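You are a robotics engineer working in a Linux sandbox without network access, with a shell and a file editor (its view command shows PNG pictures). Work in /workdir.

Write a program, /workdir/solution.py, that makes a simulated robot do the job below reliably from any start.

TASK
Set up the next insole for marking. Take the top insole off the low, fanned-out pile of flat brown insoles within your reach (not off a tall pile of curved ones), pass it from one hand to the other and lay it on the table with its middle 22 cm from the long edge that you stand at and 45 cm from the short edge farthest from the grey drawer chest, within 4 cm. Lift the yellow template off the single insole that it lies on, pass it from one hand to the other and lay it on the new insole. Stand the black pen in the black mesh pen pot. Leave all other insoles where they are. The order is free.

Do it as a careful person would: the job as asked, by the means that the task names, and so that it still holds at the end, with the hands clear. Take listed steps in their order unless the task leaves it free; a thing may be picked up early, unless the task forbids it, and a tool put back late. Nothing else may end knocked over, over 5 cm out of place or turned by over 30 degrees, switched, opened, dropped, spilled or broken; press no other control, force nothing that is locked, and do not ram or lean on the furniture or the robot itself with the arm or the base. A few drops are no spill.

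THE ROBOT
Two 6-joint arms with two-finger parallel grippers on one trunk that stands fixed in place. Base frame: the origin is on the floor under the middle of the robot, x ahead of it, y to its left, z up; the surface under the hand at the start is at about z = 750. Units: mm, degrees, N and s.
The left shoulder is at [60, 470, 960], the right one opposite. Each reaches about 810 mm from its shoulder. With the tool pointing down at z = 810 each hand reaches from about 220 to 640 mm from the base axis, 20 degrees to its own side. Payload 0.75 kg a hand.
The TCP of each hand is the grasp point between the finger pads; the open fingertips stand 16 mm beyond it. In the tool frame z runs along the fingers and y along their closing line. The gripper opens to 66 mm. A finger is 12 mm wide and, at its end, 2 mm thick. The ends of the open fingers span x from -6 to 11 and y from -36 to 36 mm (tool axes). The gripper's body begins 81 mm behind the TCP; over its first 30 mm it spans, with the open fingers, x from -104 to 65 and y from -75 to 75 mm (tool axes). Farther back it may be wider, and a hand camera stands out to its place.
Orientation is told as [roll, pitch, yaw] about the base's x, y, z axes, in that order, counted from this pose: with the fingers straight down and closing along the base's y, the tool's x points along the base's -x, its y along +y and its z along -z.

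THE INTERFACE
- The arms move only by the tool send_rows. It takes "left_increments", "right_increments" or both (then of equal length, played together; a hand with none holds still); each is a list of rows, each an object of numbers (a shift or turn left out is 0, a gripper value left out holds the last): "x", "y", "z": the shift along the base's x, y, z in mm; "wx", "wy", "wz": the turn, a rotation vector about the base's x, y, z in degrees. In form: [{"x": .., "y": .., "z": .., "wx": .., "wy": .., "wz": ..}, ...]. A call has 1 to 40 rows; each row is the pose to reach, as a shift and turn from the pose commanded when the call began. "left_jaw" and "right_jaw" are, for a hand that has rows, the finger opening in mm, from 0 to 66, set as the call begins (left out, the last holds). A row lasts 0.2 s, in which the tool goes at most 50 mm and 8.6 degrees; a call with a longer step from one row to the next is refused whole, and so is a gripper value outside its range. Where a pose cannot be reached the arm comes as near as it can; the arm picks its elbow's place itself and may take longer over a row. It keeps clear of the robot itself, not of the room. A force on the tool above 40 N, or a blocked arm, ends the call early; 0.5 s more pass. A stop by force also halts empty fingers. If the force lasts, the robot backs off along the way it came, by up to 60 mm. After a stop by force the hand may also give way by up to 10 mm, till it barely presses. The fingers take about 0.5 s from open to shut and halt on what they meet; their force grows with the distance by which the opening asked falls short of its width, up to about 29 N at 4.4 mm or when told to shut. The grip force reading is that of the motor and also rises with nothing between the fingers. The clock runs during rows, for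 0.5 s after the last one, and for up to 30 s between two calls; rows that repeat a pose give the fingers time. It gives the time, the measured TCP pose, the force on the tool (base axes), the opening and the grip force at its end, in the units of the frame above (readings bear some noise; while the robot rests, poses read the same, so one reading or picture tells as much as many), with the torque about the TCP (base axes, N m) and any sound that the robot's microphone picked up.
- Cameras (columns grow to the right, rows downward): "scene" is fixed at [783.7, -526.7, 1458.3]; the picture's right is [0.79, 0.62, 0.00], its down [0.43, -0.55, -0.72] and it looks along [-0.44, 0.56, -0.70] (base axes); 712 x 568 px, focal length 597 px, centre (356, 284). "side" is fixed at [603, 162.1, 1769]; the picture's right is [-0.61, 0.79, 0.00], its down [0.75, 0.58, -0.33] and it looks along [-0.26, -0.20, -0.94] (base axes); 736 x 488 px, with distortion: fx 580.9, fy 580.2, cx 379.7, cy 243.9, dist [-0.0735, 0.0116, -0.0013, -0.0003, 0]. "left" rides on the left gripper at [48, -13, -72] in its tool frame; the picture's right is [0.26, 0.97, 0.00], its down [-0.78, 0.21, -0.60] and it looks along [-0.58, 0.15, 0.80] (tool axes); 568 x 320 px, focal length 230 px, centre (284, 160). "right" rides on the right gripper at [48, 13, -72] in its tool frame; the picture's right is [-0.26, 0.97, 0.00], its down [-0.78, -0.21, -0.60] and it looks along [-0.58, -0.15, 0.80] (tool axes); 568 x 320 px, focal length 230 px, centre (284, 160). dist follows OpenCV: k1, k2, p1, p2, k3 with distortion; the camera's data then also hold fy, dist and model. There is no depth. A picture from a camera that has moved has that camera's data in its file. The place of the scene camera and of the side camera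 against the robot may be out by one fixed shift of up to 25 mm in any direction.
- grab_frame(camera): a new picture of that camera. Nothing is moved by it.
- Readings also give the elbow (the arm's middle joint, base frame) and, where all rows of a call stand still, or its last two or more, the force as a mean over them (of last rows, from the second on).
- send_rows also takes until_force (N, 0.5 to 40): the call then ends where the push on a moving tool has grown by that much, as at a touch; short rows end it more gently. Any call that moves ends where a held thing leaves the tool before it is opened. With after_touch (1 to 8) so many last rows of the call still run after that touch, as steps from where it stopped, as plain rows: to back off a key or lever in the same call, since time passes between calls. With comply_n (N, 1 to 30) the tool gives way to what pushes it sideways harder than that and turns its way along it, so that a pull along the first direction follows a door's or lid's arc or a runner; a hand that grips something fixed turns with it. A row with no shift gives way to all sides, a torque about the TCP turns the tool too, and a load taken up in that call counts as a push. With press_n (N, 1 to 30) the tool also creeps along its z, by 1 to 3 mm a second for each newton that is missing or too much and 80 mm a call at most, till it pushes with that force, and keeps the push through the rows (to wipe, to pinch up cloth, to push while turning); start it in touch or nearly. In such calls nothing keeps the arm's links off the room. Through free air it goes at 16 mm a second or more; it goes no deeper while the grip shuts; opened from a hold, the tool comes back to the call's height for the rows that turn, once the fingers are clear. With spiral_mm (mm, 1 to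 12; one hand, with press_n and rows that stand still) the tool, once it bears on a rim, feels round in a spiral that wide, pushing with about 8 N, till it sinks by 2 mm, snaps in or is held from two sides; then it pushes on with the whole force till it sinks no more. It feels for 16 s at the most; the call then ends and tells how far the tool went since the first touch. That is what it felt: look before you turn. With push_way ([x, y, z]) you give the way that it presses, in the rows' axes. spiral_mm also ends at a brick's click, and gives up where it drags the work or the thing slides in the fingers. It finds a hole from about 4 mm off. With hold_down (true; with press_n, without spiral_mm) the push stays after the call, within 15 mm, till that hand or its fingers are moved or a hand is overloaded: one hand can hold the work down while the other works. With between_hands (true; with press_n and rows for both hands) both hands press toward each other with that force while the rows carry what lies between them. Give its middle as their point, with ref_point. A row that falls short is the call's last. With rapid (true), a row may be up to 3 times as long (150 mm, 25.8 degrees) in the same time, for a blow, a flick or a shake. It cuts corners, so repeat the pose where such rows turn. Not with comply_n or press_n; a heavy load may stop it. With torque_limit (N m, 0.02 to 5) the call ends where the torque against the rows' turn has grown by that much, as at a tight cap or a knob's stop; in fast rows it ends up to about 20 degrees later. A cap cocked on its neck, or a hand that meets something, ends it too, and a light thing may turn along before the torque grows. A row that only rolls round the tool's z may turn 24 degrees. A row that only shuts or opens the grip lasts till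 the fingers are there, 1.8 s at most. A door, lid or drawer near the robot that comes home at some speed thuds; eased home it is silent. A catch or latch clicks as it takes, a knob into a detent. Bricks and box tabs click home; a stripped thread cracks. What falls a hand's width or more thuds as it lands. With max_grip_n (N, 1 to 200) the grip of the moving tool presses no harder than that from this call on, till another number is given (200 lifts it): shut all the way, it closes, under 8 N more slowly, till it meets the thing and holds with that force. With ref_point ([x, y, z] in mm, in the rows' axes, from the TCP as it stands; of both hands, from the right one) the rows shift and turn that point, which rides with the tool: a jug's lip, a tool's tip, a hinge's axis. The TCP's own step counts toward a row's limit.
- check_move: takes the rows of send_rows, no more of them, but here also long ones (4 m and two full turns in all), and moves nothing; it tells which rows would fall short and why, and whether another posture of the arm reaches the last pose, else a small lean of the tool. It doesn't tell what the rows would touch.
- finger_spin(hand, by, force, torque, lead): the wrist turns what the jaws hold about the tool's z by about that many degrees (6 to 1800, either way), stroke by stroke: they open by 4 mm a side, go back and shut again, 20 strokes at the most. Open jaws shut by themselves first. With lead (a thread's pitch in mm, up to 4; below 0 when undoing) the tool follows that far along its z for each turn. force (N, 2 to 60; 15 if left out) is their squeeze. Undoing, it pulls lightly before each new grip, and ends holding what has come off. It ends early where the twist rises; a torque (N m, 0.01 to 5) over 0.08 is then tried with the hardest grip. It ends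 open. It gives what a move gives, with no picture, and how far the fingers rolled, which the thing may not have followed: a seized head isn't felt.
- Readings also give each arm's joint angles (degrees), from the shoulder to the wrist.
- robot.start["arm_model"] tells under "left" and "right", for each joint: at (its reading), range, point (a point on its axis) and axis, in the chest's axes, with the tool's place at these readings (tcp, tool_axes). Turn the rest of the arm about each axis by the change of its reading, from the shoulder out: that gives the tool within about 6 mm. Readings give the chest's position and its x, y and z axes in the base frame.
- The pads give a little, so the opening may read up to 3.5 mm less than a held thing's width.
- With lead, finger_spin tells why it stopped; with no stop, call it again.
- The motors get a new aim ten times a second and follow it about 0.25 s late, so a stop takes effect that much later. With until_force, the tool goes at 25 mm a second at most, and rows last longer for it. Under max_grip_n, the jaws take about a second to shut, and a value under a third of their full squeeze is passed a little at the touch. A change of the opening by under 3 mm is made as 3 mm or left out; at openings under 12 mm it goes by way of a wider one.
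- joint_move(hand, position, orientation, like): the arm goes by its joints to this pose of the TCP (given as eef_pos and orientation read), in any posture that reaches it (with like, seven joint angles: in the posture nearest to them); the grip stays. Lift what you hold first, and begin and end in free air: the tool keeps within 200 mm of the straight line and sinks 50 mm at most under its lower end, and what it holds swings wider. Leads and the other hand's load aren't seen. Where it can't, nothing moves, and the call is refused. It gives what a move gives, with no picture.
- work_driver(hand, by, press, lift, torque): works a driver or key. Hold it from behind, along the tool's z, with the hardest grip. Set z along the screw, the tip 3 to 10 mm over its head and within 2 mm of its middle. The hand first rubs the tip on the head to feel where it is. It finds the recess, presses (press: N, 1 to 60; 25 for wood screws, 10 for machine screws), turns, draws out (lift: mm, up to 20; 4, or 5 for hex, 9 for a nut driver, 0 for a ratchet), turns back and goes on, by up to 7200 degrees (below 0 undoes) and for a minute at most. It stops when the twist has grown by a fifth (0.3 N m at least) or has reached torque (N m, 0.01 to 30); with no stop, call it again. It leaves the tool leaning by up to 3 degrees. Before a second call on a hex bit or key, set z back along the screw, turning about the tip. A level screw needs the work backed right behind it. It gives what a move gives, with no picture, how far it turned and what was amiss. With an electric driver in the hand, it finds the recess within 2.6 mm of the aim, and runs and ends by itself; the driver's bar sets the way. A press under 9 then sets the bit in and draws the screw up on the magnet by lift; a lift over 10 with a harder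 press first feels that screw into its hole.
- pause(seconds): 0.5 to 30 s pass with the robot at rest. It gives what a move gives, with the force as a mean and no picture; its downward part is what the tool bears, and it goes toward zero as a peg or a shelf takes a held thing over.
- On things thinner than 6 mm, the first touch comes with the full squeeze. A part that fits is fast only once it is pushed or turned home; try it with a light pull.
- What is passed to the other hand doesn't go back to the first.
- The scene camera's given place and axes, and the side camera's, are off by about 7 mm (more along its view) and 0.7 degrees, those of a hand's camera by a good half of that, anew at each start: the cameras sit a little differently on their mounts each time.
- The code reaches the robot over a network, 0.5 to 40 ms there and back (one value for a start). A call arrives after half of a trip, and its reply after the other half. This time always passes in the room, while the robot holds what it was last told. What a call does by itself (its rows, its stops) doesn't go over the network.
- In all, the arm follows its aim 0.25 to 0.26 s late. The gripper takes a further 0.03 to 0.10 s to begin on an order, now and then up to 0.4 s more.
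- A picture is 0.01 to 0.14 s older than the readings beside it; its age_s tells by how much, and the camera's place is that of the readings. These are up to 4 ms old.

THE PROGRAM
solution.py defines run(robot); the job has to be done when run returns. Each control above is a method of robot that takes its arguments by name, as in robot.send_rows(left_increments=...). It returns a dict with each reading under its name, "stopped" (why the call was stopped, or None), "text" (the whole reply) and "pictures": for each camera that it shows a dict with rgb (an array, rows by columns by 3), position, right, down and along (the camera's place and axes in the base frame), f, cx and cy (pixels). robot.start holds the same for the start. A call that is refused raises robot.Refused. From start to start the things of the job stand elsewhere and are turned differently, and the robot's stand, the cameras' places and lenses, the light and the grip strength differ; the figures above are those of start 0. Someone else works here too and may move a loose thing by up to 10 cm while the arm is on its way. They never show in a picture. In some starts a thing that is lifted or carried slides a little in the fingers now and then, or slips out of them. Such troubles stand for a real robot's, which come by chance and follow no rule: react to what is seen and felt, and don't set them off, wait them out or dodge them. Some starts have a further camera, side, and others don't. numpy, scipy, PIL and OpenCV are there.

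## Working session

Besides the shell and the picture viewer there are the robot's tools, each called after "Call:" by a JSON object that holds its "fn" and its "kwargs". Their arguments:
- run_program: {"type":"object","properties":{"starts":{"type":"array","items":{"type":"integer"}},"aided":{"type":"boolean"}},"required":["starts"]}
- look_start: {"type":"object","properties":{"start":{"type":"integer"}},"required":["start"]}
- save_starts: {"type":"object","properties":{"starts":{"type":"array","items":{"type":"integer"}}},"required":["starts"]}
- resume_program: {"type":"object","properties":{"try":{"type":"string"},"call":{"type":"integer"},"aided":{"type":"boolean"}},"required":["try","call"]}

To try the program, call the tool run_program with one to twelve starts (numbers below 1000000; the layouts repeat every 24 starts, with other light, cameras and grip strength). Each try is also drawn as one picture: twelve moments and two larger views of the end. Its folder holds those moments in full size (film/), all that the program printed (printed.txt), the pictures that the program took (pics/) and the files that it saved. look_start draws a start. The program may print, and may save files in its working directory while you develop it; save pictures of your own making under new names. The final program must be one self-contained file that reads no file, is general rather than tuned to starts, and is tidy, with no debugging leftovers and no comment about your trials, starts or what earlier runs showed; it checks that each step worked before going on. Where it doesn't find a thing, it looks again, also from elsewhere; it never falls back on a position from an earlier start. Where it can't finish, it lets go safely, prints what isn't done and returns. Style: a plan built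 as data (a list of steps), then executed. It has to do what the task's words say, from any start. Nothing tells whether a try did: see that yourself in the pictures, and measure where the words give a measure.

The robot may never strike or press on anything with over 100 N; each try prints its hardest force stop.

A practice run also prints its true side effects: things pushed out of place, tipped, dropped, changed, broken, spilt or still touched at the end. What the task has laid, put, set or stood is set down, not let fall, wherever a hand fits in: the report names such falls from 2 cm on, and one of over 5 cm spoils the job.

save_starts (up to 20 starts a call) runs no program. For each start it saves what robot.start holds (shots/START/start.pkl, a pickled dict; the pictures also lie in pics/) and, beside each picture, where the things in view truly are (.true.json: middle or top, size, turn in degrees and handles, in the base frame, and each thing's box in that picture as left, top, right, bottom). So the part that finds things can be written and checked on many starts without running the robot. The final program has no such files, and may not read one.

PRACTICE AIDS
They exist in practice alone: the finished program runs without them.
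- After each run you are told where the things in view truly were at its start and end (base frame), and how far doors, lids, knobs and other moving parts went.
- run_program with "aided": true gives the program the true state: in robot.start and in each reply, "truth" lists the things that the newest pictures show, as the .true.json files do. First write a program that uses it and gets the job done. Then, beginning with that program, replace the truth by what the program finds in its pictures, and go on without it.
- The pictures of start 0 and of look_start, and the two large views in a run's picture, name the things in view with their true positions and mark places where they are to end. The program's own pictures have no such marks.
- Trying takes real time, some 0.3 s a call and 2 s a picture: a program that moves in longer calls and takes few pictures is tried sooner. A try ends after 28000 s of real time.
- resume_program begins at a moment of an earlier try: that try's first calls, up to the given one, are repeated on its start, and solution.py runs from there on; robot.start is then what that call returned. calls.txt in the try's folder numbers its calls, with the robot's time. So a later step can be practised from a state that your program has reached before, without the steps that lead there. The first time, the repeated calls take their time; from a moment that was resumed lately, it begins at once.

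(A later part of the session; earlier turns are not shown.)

```bash
cd /workdir/dev && ls && cat build.sh && wc -l p*.py && cat p5_job.py
```

```text
ba.py
ba2.py
ba3.py
build.sh
c1.py
calib.py
calib2.py
cams.pkl
cams2.pkl
common.py
conv.py
dbg.py
e1.py
e2.py
e3.py
fingers.py
g1.py
g2.py
g3.py
g4.py
g5.py
h1.py
h2.py
h3.py
h4.py
inj.py
j1.pkl
j1.py
j2.pkl
j2.py
j3.py
k1.py
k2.py
k3.py
k4.py
l1.py
lg.sh
m1.py
m2.py
m3.py
m4.py
mix.py
mkinj.py
old4.txt
old4b.txt
old5.txt
old5b.txt
old5c.txt
old_pen1.txt
p1_geometry.py
p2_picture.py
p3_shape.py
p3b_models.py
p4_arm.py
p5_job.py
q1.py
q2.py
q3.py
q4.py
r1.py
rt.py
run020.py
shape1.py
shape2.py
shapefit.py
shapes.pkl
shelf.py
show.py
showv.py
sm.py
t1.py
t2.py
t3.py
t4.py
t5.py
v1.py
x0.py
x1.py
x2.py
x3.py
x4.py
x5.py
x6.py
x7.py
xlib.py
z1.py
z2.py
#!/bin/bash
cd /workdir/dev
if [ "$1" = final ]; then cat p[0-9]*.py > ../solution.py; else cat p[0-9]*.py $1 dbg.py > ../solution.py; fi
python3 -m py_compile ../solution.py && rm -rf ../__pycache__
  102 p1_geometry.py
  135 p2_picture.py
  112 p3_shape.py
   77 p3b_models.py
  222 p4_arm.py
  612 p5_job.py
 1260 total


# ---------------------------------------------------------------- the job

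TABLE = 750.0
MARKING_PLACE = (220.0, -450.0, 0.0)
SHELF_FRONT, SHELF_TOP = 180.0, 833.0
SAFE_HEIGHT = TABLE + 165
ANY = 999.0


def grip(x, y, z, lean=0.0, roll=0.0):
    """The tool's pose in a thing's frame: fingertips at this point, pointing forward by lean and aside by roll."""
    return shifted(x, y, z) @ turned(x=roll) @ turned(y=-lean) @ DOWN @ shifted(*-TIP)


def box(*spans):
    axes = [np.linspace(low, high, int((high - low) / 30) + 2) for low, high in spans]
    return np.stack(np.meshgrid(*axes), -1).reshape(-1, 3)


GRIPPER_BODY = np.vstack([box((-20, 20), (-45, 45), (-60, -30)), box((-30, 26), (-78, 78), (-100, -68)),
                          box((45, 67), (-24, 24), (-95, -73)), box((-108, -55), (-22, 22), (-140, -92)),
                          box((-40, 40), (-40, 40), (-220, -100))])


def choose(options, room_of, purpose):
    """The first option that leaves room enough, or else the one that comes nearest to it."""
    best, most = None, -22
    for option in options:
        room = room_of(option)
        if room >= 0:
            return option
        if room > most:
            best, most = option, room
    if best is None:
        raise Trouble(f"there is no way to {purpose}")
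    return best


# Where the fingertips go in a piece's frame, how deep they may and how deep they must get, and the hand's leans.
Pinch = namedtuple("Pinch", "x y lowest highest leans roll", defaults=[0])


@dataclass(eq=False)
class Thing:
    """A thing of the job: how to look for it and to hold it, and what is known of it."""
    name: str
    outline: Outline
    heights: tuple          # at which it may lie, the likeliest first
    reach: float            # from the shoulder, within which it is looked for
    view: np.ndarray        # the tool's pose, in its frame, for a good look
    enough: float           # the share of its outline that proves it found
    plumb: float = ANY      # how nearly level it lies
    width: float = 0.0      # where the fingers take it
    held: tuple = ()        # the least and the most that the fingers open when they have it
    pinches: tuple = ()     # how it is picked up before it has changed hands, and after
    heel: tuple = ()        # where it is taken from the other hand
    frame: np.ndarray = None
    origin: np.ndarray = None
    in_hand: np.ndarray = None
    holder: Arm = None
    mishaps: int = 0        # since it was last gripped
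    passed: bool = False
    set_down: bool = False
    placed: bool = False

    def fit(self, picture, guess, shift=6.0, turn=1.5):
        squeeze = np.clip(self.holder.opening / self.width, 0.5, 1) if self.holder and self.outline is INSOLE else 1
        return self.outline.scaled((squeeze ** -0.11, squeeze, 1)).fit(picture, guess, shift, turn)

    def best_match(self, picture, lead):
        """The pose near a lead at which the outline fits a picture best, and how well."""
        matches = [match for height in self.heights
                   for match in self.outline.search(picture, np.r_[lead[:2, 3], height], 140, 2)]
        guesses = [lead] + [frame for frame, _ in sorted(matches, key=lambda match: -match[1])[:3]]
        if self.width:
            guesses += [guess @ turned(z=180) for guess in guesses[:2]]
        return max((self.fit(picture, guess, 15, 4) for guess in guesses), key=lambda match: match[1])


class Job:
    def __init__(self, robot):
        self.robot = robot
        self.left, self.right = Arm(robot, "left"), Arm(robot, "right")
        self.insole = Thing("insole", INSOLE, (790, 770, 810, 752), 640, grip(-95, 0, 150), 0.78, plumb=1.0,
                            width=61.5, held=(28, 46.5), heel=(-98, -1, -3),
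                            pinches=(Pinch(-50, -2.5, 3, 6.3, [-5], 7.5),
                                     Pinch(-50, -2.5, 1, 7, [28, 36, 45, 15], 7.5)))
        self.template = Thing("template", TEMPLATE, (752, 772), 640, grip(-90, 0, 150), 0.7,
                              width=35, held=(25, 44), heel=(-89, 1, 1),
                              pinches=(Pinch(-22, 2.7, 3, 9, [-5]), Pinch(-22, 2.7, 3, 13, [45, 32, 20, 10])))
        self.pen = Thing("pen", PEN, (750,), 700, grip(-85, 0, 150), 0.72, width=10, held=(4, 14))
        self.pot = Thing("pen pot", POT, (750,), 850, grip(-25, 0, 220), 0.5, plumb=1.2)
        self.corner = Thing("table's corner", CORNER, (750,), 640, grip(-10, -80, 170), 0.6, plumb=1.2)
        self.loose = self.pen, self.insole, self.template
        self.goal, self.pot_top = None, TABLE + POT_HEIGHT

    # ------------------------------------------------------------ choosing ways

    def pot_gap(self, points):
        if self.pot.frame is None:
            return np.inf
        beside = length(points[:, :2] - self.pot.frame[:2, 3]) - POT_RADIUS
        return np.maximum(beside, points[:, 2] - self.pot_top).min()

    def clearance(self, frame):
        """How far the gripper's body is from the table, the robot's shelf and the pen pot."""
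        x, _, z = (points := apply(frame, GRIPPER_BODY)).T
        return min(z.min() - TABLE, np.maximum(x - SHELF_FRONT, z - SHELF_TOP).min(), self.pot_gap(points))

    def room(self, arm, path):
        """The least room, in mm or degrees, that the arm has to spare on a way through these poses."""
        frames = path[:1]
        for start, end in zip(path, path[1:]):
            way = difference(start, end)
            count = int(max(length(way[:3]) / 30, length(way[3:]) / 12)) + 1
            frames += [moved(start, way * k / count) for k in range(1, count + 1)]
        if np.abs(np.diff([arm.angles(frame) for frame in frames], axis=0)).max(initial=0) > 90:
            return -ANY
        return min(min(arm.ease(frame), 2 * (self.clearance(frame) - 12)) for frame in frames)

    def room_for(self, thing, spot, gap=25):
        """The room that there is to lay a held thing on a spot, leaving this gap to the pen pot."""
        return min(self.room(thing.holder, [raised(spot, 4) @ inverse(thing.in_hand)]),
                   self.pot_gap(apply(spot, thing.outline.points)) - gap)

    def travel(self, arm, target, jaw=None):
        """Goes to a pose in free air, by a detour if the straight way is tight."""
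        start = arm.pose
        ample = min(self.room(arm, [start]), self.room(arm, [target]), 0) - 6
        detours = ([], [raised(start, 60)], [raised(start, 60), raised(target, 60)], [arm.home])
        for stop in max(detours, key=lambda stops: min(self.room(arm, [start, *stops, target]), ample)):
            arm.move(stop)
        arm.move(target, jaw=jaw)

    def park(self, arm):
        if not arm.is_at(arm.home, 25):
            self.travel(arm, arm.home)

    # ------------------------------------------------------------ finding things

    def check_camera(self, arm):
        """Shows the hand's camera its fingers against the table, till it is known how the camera sits."""
        for azimuth, radius in ((-45, 480), (-30, 520), (-60, 480), (-15, 450)):
            if arm.mount_share < 0.8:
                self.travel(arm, level(arm.shoulder, azimuth * arm.side) @ shifted(radius) @ DOWN, jaw=66)
                arm.look()
        if arm.mount_share < 0.5:
            raise Trouble(f"the {arm.name} camera does not show the fingers")

    def fixed_picture(self, name):
        return Picture(self.robot.grab_frame(camera=name)["pictures"][name])

    def leads(self, arm, thing):
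        """Places to look for a thing: where it was last seen, where the fixed cameras show it, then all in reach."""
        if thing.frame is not None:
            yield thing.frame
        self.park(arm)
        pictures = [self.fixed_picture(name) for name in ("side", "scene") if name in self.robot.start["pictures"]]
        heights = thing.heights[:1] if thing.origin is None else thing.heights
        found = [match for picture in pictures for height in heights
                 for match in thing.outline.search(picture, np.r_[arm.shoulder[:2], height], thing.reach, 3)]
        seen = []
        for frame, _ in sorted(found, key=lambda match: -match[1]):
            if len(seen) < 5 and all(apart(frame, other) > 50 for other in seen):
                seen.append(frame)
                yield frame
        for radius, azimuth in itertools.product((400, 600), (-55, -30, -5)):
            yield level(np.r_[arm.shoulder[:2], TABLE], azimuth * arm.side) @ shifted(radius)

    def vantage(self, arm, thing, frame):
        """A pose from which the hand's camera shows a thing well."""
        x, y = frame[:2, 3] - arm.shoulder[:2]
        azimuth = np.degrees(np.arctan2(y, x))
        along = wrapped(2 * (heading(frame) - azimuth)) / 2
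        twist = wrapped(heading(arm.pose @ DOWN) - azimuth) if thing is self.pot else along
        views = (level(frame[:3, 3], azimuth) @ turned(y=-lean) @ turned(z=turn) @ thing.view
                 for turn in (twist, 0) for lean in range(0, 51, 10))
        return choose((raised(view, max(0, SAFE_HEIGHT - view[2, 3])) for view in views),
                      lambda view: self.room(arm, [view]), f"look at the {thing.name}")

    def note(self, arm, thing, seen):
        """Takes a sight of a thing for its pose; one that lies level also tells how the hand is tilted."""
        thing.frame = arm.trim(seen, levelled(seen), (ANY, ANY, ANY, thing.plumb, thing.plumb, ANY))

    def find(self, arm, thing):
        """Looks at one lead after another, till a close look shows the thing."""
        if thing.holder:
            return
        self.park(self.left if arm is self.right else self.right)
        for lead in self.leads(arm, thing):
            for _ in range(3):
                try:
                    view = self.vantage(arm, thing, lead)
                except Trouble:
                    break
                self.travel(arm, view)
                frame, share = thing.best_match(arm.look(), lead)
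                if share < 0.65 * thing.enough:
                    break
                if share > thing.enough and apart(frame, lead) < 45:
                    return self.note(arm, thing, frame)
                lead = frame
        raise Trouble(f"the {thing.name} is not to be seen")

    def track(self, arm, thing, shift=6.0, turn=1.5):
        """Takes a new look at a thing that should be where it was last seen; gives the fingertips in its frame."""
        frame, share = thing.fit(arm.look(), thing.frame, shift, turn)
        if share < 0.35:
            raise Trouble(f"the {thing.name} is not where it was")
        thing.frame = frame
        return inverse(frame) @ arm.pose @ shifted(*TIP)

    def approach(self, arm, thing, relative, within, pace=30.0, turn=1.5):
        """Brings the hand to a pose in a thing's frame, by looking and correcting."""
        for _ in range(4):
            arm.move(thing.frame @ relative, pace)
            tips = self.track(arm, thing, 6, turn)
            if arm.is_at(thing.frame @ relative, within):
                break
        return tips

    def find_goal(self):
        """Measures the marking place off from the table's near corner on the left, along the table's edges."""
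        if self.goal is not None:
            return
        arm, corner = self.left, self.corner
        self.park(self.right)
        self.check_camera(arm)
        self.find(arm, corner)
        overview = self.fixed_picture("scene")
        for guess, _ in CORNER.search(overview, np.r_[corner.frame[:2, 3], TABLE], 70, 1):
            edges, share = CORNER.refined(overview, guess, guess, (10, 10, 1, 0.2, 0.2, 4), (6, 4, 3, 2, 2))
            if share > 0.45:
                true = level(corner.frame[:3, 3], heading(edges))
                corner.frame = arm.trim(corner.frame, true, (ANY, ANY, ANY, ANY, ANY, 0.5))
        eye = (arm.pose @ arm.mount)[:3, 3]
        ray = corner.frame[:3, 3] - eye
        self.goal = level(eye + ray * (TABLE - eye[2]) / ray[2], heading(corner.frame)) @ shifted(*MARKING_PLACE)

    # ------------------------------------------------------------ holding things

    def shut_on(self, arm, thing):
        arm.set_jaw(0)
        if not thing.held[0] < arm.opening < thing.held[1]:
            raise Trouble(f"the {arm.name} hand has not got the {thing.name} alone")
        thing.holder, thing.in_hand = arm, inverse(arm.pose) @ thing.frame
        thing.mishaps, thing.set_down = 0, False
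        if thing.origin is None:
            thing.origin = thing.frame

    def check_hold(self, thing):
        if thing.holder.opening < 0.3 * thing.width:
            raise Trouble(f"the {thing.name} has slipped out")
        thing.frame = thing.holder.pose @ thing.in_hand

    def carry(self, thing, target, pace=30.0):
        thing.holder.move(target @ inverse(thing.in_hand), pace)
        self.check_hold(thing)

    def bring(self, thing, spot, height):
        """Lifts a held thing to a height over a spot first, then takes it there; over the pot if that is in the way."""
        start, end = raised(thing.frame, spot[2, 3] + height - thing.frame[2, 3]), raised(spot, height)
        way = [moved(start, difference(start, end) * k / 20) for k in range(21)]
        blocked = [k for k, frame in enumerate(way) if self.pot_gap(apply(frame, thing.outline.points)) < 12]
        rise = self.pot_top + 25 - end[2, 3] if blocked else 0
        self.carry(thing, raised(thing.frame, max(0, end[2, 3] + rise - 5 - thing.frame[2, 3])), 15)
        for stop in [raised(way[min(k + 2, 20)], rise) for k in blocked[-1:]] + [end]:
            self.travel(thing.holder, stop @ inverse(thing.in_hand))
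            self.check_hold(thing)

    def regard(self, piece):
        """Looks how a held piece sits in the fingers, and tells by how much its toe has tipped down.

        The hand is not to make up for much tipping: what the piece is set on levels it again."""
        arm = piece.holder
        picture = arm.look()
        hinge, expected = arm.pose @ shifted(*TIP) @ shifted(z=-7), arm.pose @ piece.in_hand
< truncated lines 379-416 >
...0 - tilt) @ level((-PEN_LENGTH / 2, 0, -5), end) @ hold

    def room_in_pot(self, stance):
        return self.room(self.right, [raised(stance, 130), stance, stance @ shifted(z=-50)])

    def take_pen(self):
        arm, pen = self.right, self.pen
        if pen.holder:
            return
        pen.frame = levelled(pen.frame)
        holds = [turned(z=end) @ grip(-52, 0, 0, lean) for end in (0, 180) for lean in (15, 25, 5, -5)]
        hold = choose(holds, lambda hold: min(self.room(arm, [raised(pen.frame @ hold, 120), pen.frame @ hold]),
                                              max(map(self.room_in_pot, self.stances(hold)))), "take the pen")
        self.travel(arm, raised(pen.frame @ hold, 120))
        self.track(arm, pen, 6, 0.5)
        self.approach(arm, pen, raised(hold, 45), 6, turn=0.5)
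        arm.move(pen.frame @ raised(hold, 14), 10, jaw=36)
        self.track(arm, pen, (3, 3, 3), 0.5)
        arm.move(pen.frame @ raised(hold, 6), 5)
        arm.touch_down(20)
        self.shut_on(arm, pen)
        self.carry(pen, raised(pen.frame, 25), 8)
        self.carry(pen, raised(pen.frame, 130))

    def poise_pen(self):
        """Sights the pot and brings the pen over it; gives the pose to go down to, and whether the pot shows."""
        arm, pen, pot = self.right, self.pen, self.pot
        stance = choose(self.stances(inverse(pen.in_hand)), self.room_in_pot, "reach into the pot")
        views = [raised(stance, 100) @ shifted(z=-back) @ turned(y=-pitch) for back in (140, 105) for pitch in (25, 15)]
        self.travel(arm, choose(views, lambda view: self.room(arm, [view]), "look at the pen pot"))
        self.check_hold(pen)
        expected, (seen, share) = pot.frame, pot.best_match(arm.look(), pot.frame)
        if share < 0.4 or apart(seen, expected) > 40:
            raise Trouble("the pen pot is not where it was")
        self.note(arm, pot, seen)
        stance = shifted(*pot.frame[:2, 3] - expected[:2, 3]) @ stance
        entry = shifted(*-12 * unit(stance[:2, 2])) @ raised(stance, 120)
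        arm.move(raised(entry, 15))
        arm.settle(entry, 4, 10)
        self.check_hold(pen)
        seen, share = pot.fit(arm.look(), pot.frame)
        return stance, share > 0.25 and apart(seen, pot.frame) < 15

    def stand_pen(self):
        """The fingers may hide the pot from above; then a second sight of it in the same place has to do."""
        stance, shown = self.poise_pen()
        if not shown:
            stance, _ = self.poise_pen()
        self.carry(self.pen, raised(stance, 14) @ self.pen.in_hand, 10)
        self.let_go(self.pen, 36)
        self.pot_top = TABLE + PEN_LENGTH + 30

    def check_pot(self):
        """Finds the pot and, once the pen has been moved, looks for the pen in it; if need be from a second place."""
        arm, pen, pot = self.right, self.pen, self.pot
        self.find(arm, pot)
        if pen.holder or pen.origin is None:
            return
        back = -unit(arm.wrist(arm.pose) * (1, 1, 0))
        for view in (arm.pose, shifted(*70 * back) @ arm.pose):
            arm.settle(view, 10)
            picture = arm.look()
            pen.placed = pen_in_pot(picture, pot.fit(picture, pot.frame)[0]) > 0.16
            if pen.placed:
                break
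        self.pot_top = TABLE + (PEN_LENGTH + 30 if pen.placed else POT_HEIGHT)

    # ------------------------------------------------------------ the insole and the template

    def hand_for(self, piece):
        return self.right if piece.passed else self.left

    def find_piece(self, piece):
        self.find(self.hand_for(piece), piece)

    def line_up(self, arm, piece, y):
        """Brings the fingertips to y in a piece's frame; by the shoulder's swing if it can, which sticks the least."""
        across = piece.frame[:3, 1]
        swing = unit(np.cross((0, 0, 1), arm.wrist(arm.pose)))
        way = swing / (swing @ across) if abs(swing @ across) > 0.5 else across
        for _ in range(4):
            tips = self.track(arm, piece)
            if abs(y - tips[1, 3]) < 0.9:
                break
            arm.move(shifted(*way * (y - tips[1, 3])) @ arm.pose, 5)
        return inverse(piece.frame) @ arm.pose @ shifted(*TIP)

    def take(self, piece):
        """Pinches a piece by its edges. Where the fingers barely span it, one goes down first and leads the other."""
        if piece.holder:
            return
        arm, (x, y, lowest, highest, leans, roll) = self.hand_for(piece), piece.pinches[piece.passed]
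        places = [piece.frame, self.goal] if piece.passed else [piece.frame]
        lean = choose(leans, lambda lean: min(self.room(arm, [place @ grip(x, y, 6, lean)]) for place in places),
                      f"take the {piece.name}")
        aside = y - 0.4 * roll
        self.travel(arm, piece.frame @ grip(x, aside, 55, lean, roll), jaw=min(66, piece.width + 16))
        self.track(arm, piece)
        tips = self.approach(arm, piece, grip(x, aside, 27, lean, roll), 5)
        for height, across in ((17, aside), (10 + 0.1 * max(lean, 0), y)):
            arm.move(raised(arm.pose, height - tips[2, 3]), 5)
            tips = self.line_up(arm, piece, across)
        if roll and piece.frame[2, 3] < TABLE + 15:
            arm.move(piece.frame @ grip(x, y, 5, lean), 5)
            tips = self.track(arm, piece)
        ends = [(0, side * arm.opening / 2, 0) for side in (-1, 1)]
        for _ in range(2):
            arm.touch_down(apply(tips, ends)[:, 2].max() - lowest, 3)
            tips = self.track(arm, piece)
            if apply(tips, ends)[:, 2].max() < highest:
                break
        else:
            raise Trouble(f"a finger stands on the {piece.name}")
        self.shut_on(arm, piece)
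        self.carry(piece, raised(piece.frame, 55), 8)

    def present(self, piece, hold):
        """Holds a piece out for the other hand. If it has tipped in the fingers, its toe is dabbed on the table."""
        giver, taker, height = self.left, self.right, TABLE + 63
        forward = max(self.goal[0, 3] - 140, SHELF_FRONT + 240)
        spots = [level((forward, self.goal[1, 3] + aside, height), yaw)
                 for aside in range(75, 300, 15) for yaw in (20, 10)]
        spot = choose(spots, lambda spot: min(self.room(giver, [spot @ inverse(piece.in_hand)]) - 8,
                                              self.room(taker, [spot @ hold @ shifted(z=-80), spot @ hold])),
                      f"pass the {piece.name}")
        self.bring(piece, spot, max(8, piece.frame[2, 3] - height))
        for _ in range(3):
            giver.settle(spot @ inverse(piece.in_hand), 4)
            self.check_hold(piece)
            if self.regard(piece) < 5.5:
                return
            self.carry(piece, raised(spot, TABLE + 15 - height) @ turned(y=7.5), 8)
            self.carry(piece, spot, 8)
        raise Trouble(f"the {piece.name} hangs askew in the left hand")

    def hand_over(self, piece):
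        if piece.passed:
            return
        giver, taker, hold = self.left, self.right, grip(*piece.heel, 45)
        self.present(piece, hold)
        taker.move(shifted(-20, -70, 40) @ piece.frame @ hold @ shifted(z=-90), jaw=66)
        taker.move(raised(piece.frame @ hold @ shifted(z=-80), 10))
        seen, share = piece.fit(taker.look(), piece.frame, 12, 3)
        if share < 0.45:
            raise Trouble(f"the {piece.name} is not in the left hand")
        piece.frame = taker.trim(seen, piece.frame, (10, 8, 6, 2.5, 2.5, 3))
        self.approach(taker, piece, hold @ shifted(z=-28), 6, turn=0.7)
        self.approach(taker, piece, hold, 5, 8, turn=0.2)
        self.shut_on(taker, piece)
        piece.passed = True
        giver.set_jaw(66)
        giver.move(shifted(5, 0, 25) @ giver.pose, 6)
        giver.move(shifted(10, 60, 80) @ giver.pose)
        self.park(giver)

    def hover(self, piece, spots):
        """Brings a piece over the first of these spots that there is room on, with its toe clear; gives that spot."""
        height = 50 + 3.5 * max(self.regard(piece) - 3, 0)
        spot = choose(spots, lambda spot: self.room_for(piece, spot), f"lay the {piece.name} down")
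        self.bring(piece, spot, height)
        return spot

    def lower(self, piece, spot):
        self.carry(piece, raised(spot, 25), 10)
        self.regard(piece)
        self.carry(piece, raised(spot, 12), 6)
        self.let_go(piece, 32)

    def lay_insole(self):
        spots = [self.goal @ level((x, y, 0), yaw) for x, y in ((4, 2), (4, 15), (-8, 2))
                 for yaw in (5, 12, -5, 20, -15, 30, -30, 45, 60, 75)]
        self.lower(self.insole, self.hover(self.insole, spots))

    def lay_template(self):
        """Held by its heel, the template leaves the insole in view for a last look; held elsewhere, it hides it."""
        insole, template = self.insole, self.template
        spot = self.hover(template, [raised(levelled(insole.frame), 5)])
        if inverse(template.in_hand)[0, 3] < -65:
            seen, share = insole.fit(self.right.look(), insole.frame, 10, 2)
            insole.placed = share > 0.4 and apart(seen, insole.frame) < 25
            if not insole.placed:
                raise Trouble("the insole is not where it was laid")
            spot = level(np.r_[seen[:2, 3], spot[2, 3]], heading(seen))
        self.lower(template, spot)

    def check_insole(self):
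        insole = self.insole
        self.find_piece(insole)
        insole.placed = insole.set_down and apart(insole.frame, self.goal) < 25

    def check_template(self):
        """Looks for the insole round the template's edges, and whether both are on the marking place."""
        insole, template = self.insole, self.template
        self.find(self.right, template)
        seen, share = insole.fit(self.right.look(), raised(template.frame, -3), 8, 3)
        covered = share > 0.4 and apart(seen, template.frame) < 18
        insole.placed = template.placed = covered and apart(seen, self.goal) < 30
        if not covered:
            raise Trouble("the template does not lie squarely on the insole")
        insole.frame = seen
        if not insole.placed:
            raise Trouble("the insole has been moved, with the template on it")

    # ------------------------------------------------------------ after trouble

    def recover(self):
        """Notes what has been lost, lifts what is still held, and takes each empty hand out of the way."""
        for arm in (self.right, self.left):
            with contextlib.suppress(Trouble, self.robot.Refused):
                arm.ease_off()
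                arm.set_jaw(None)
                thing = next((thing for thing in self.loose if thing.holder is arm), None)
                if thing and arm.opening > 0.3 * thing.width:
                    thing.mishaps += 1
                    lowest = apply(arm.pose @ thing.in_hand, thing.outline.points)[:, 2].min()
                    clear = TABLE + (POT_HEIGHT + 30 if thing is self.pen else 50)
                    self.carry(thing, raised(arm.pose @ thing.in_hand, max(0, clear - lowest)), 10)
                    continue
                if thing:
                    below = levelled(arm.pose @ thing.in_hand)
                    thing.frame, thing.holder = raised(below, TABLE - below[2, 3]), None
                arm.set_jaw(66)
                if arm.pose[2, 3] < SAFE_HEIGHT - 20:
                    self.withdraw(arm)
                self.park(arm)

    def put_aside(self, thing):
        """Sets a held thing down: where it came from if it has not changed hands, or else well off to the right."""
        anchor = self.goal if thing.passed else level(thing.origin[:3, 3], 0)
        spare = [anchor @ level((x, y, 0), yaw) for y in range(-240, -451, -70) for x in (-70, 0, 70, 140)
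                 for yaw in (0, -25, 25)]
        spots = [thing.origin] * (not thing.passed) + spare * (thing.holder is self.right)
        spot = choose(spots, lambda spot: self.room_for(thing, spot, 75), f"put the {thing.name} down")
        self.bring(thing, spot, 60)
        self.carry(thing, raised(spot, 20), 10)
        self.let_go(thing, 45)

    def free_hands(self, wanted=None):
        """Sets down what is held, but for the wanted thing until it has given trouble twice."""
        for thing in self.loose:
            if thing.holder and (thing is not wanted or thing.mishaps > 1):
                self.put_aside(thing)

    def uncover_insole(self):
        """Takes the template away if it has been laid on or near the marking place."""
        template = self.template
        if template.passed and not template.holder and apart(template.frame, self.goal) < 180:
            self.find_piece(template)
            self.take(template)


# ---------------------------------------------------------------- the plan

Part = namedtuple("Part", "aim thing needs steps")
ATTEMPTS = 6


def make_plan(job):
    """The parts of the job, each with its steps. When a part is repeated, a step that is done already does nothing."""
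    left, right, pen, insole, template = job.left, job.right, job.pen, job.insole, job.template
    return [
        Part("stand the pen in the pot", pen, [], [
            (job.free_hands, pen), (job.park, left), (job.check_camera, right), (job.check_pot,),
            (job.find, right, pen), (job.take_pen,), (job.stand_pen,), (job.check_pot,)]),
        Part("lay the insole on the marking place", insole, [], [
            (job.uncover_insole,), (job.free_hands, insole), (job.find_goal,), (job.check_insole,),
            (job.take, insole), (job.hand_over, insole), (job.lay_insole,), (job.check_insole,)]),
        Part("lay the template on the insole", template, [insole], [
            (job.free_hands, template), (job.find_piece, template), (job.take, template),
            (job.hand_over, template), (job.lay_template,), (job.check_pot,), (job.check_template,)])]


def run(robot):
    """Works at the first part that is not seen to hold, again and again; a later check may reopen an earlier part."""
    job = Job(robot)
    plan, attempts = make_plan(job), Counter()

    def is_due(part):
        return not part.thing.placed and attempts[part.aim] < ATTEMPTS and all(thing.placed for thing in part.needs)

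    while part := next(filter(is_due, plan), None):
        attempts[part.aim] += 1
        try:
            for action, *arguments in part.steps:
                if not part.thing.placed:
                    action(*arguments)
        except (Trouble, robot.Refused) as trouble:
            print(f"Trying to {part.aim}: {trouble}")
            job.recover()
    undone = [part.aim for part in plan if not part.thing.placed]
    for _ in range(3):
        if any(thing.holder for thing in job.loose):
            with contextlib.suppress(Trouble, robot.Refused):
                job.free_hands()
            job.recover()
    print("Not done: " + "; ".join(undone) if undone else "All done.")
```

```bash
cd /workdir/dev && sed -n 255,315p p5_job.py
```

```text
            raise Trouble(f"the {thing.name} has slipped out")
        thing.frame = thing.holder.pose @ thing.in_hand

    def carry(self, thing, target, pace=30.0):
        thing.holder.move(target @ inverse(thing.in_hand), pace)
        self.check_hold(thing)

    def bring(self, thing, spot, height):
        """Lifts a held thing to a height over a spot first, then takes it there; over the pot if that is in the way."""
        start, end = raised(thing.frame, spot[2, 3] + height - thing.frame[2, 3]), raised(spot, height)
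        way = [moved(start, difference(start, end) * k / 20) for k in range(21)]
        blocked = [k for k, frame in enumerate(way) if self.pot_gap(apply(frame, thing.outline.points)) < 12]
        rise = self.pot_top + 25 - end[2, 3] if blocked else 0
        self.carry(thing, raised(thing.frame, max(0, end[2, 3] + rise - 5 - thing.frame[2, 3])), 15)
        for stop in [raised(way[min(k + 2, 20)], rise) for k in blocked[-1:]] + [end]:
            self.travel(thing.holder, stop @ inverse(thing.in_hand))
            self.check_hold(thing)

    def regard(self, piece):
        """Looks how a held piece sits in the fingers, and tells by how much its toe has tipped down.

        The hand is not to make up for much tipping: what the piece is set on levels it again."""
        arm = piece.holder
        picture = arm.look()
        hinge, expected = arm.pose @ shifted(*TIP) @ shifted(z=-7), arm.pose @ piece.in_hand

        def tipped(frame, angle):
            return hinge @ turned(y=angle) @ inverse(hinge) @ frame

        seen, share = max((piece.fit(picture, tipped(expected, angle), 5, 3) for angle in (0, 7, 14, 22, -7)),
                          key=lambda match: match[1])
        tip = difference(expected, seen)[3:] @ hinge[:3, 1]
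        if share > 0.6:
            piece.frame, piece.in_hand = seen, inverse(arm.pose) @ tipped(seen, np.clip(tip, -2, 2) - tip)
        return tip if share > 0.45 else 20

    def withdraw(self, arm):
        """Draws the open fingers back along their length, then up."""
        arm.move(arm.pose @ shifted(z=-50), 8)
        arm.move(raised(arm.pose, max(60, SAFE_HEIGHT - 40 - arm.pose[2, 3])))

    def let_go(self, thing, depth):
        """Lowers a thing till something bears it, and leaves it there."""
        arm = thing.holder
        borne = arm.touch_down(depth)
        self.check_hold(thing)
        if not borne:
            thing.mishaps += 1
            raise Trouble(f"nothing bears the {thing.name}")
        arm.set_jaw(min(66, thing.width + 35))
        thing.holder, thing.set_down = None, True
        self.withdraw(arm)

    # ------------------------------------------------------------ the pen

    def stances(self, hold):
        """The tool's poses in which a pen that is held like this stands in the pot."""
        x, y = self.pot.frame[:2, 3] - self.right.shoulder[:2]
        azimuth = np.degrees(np.arctan2(y, x))
        end = 0 if hold[0, 3] < 0 else 180
        for tilt, turn in itertools.product((10, 18, 25), (140, 130, 150, 115, 100, -140, -125, -110)):
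```

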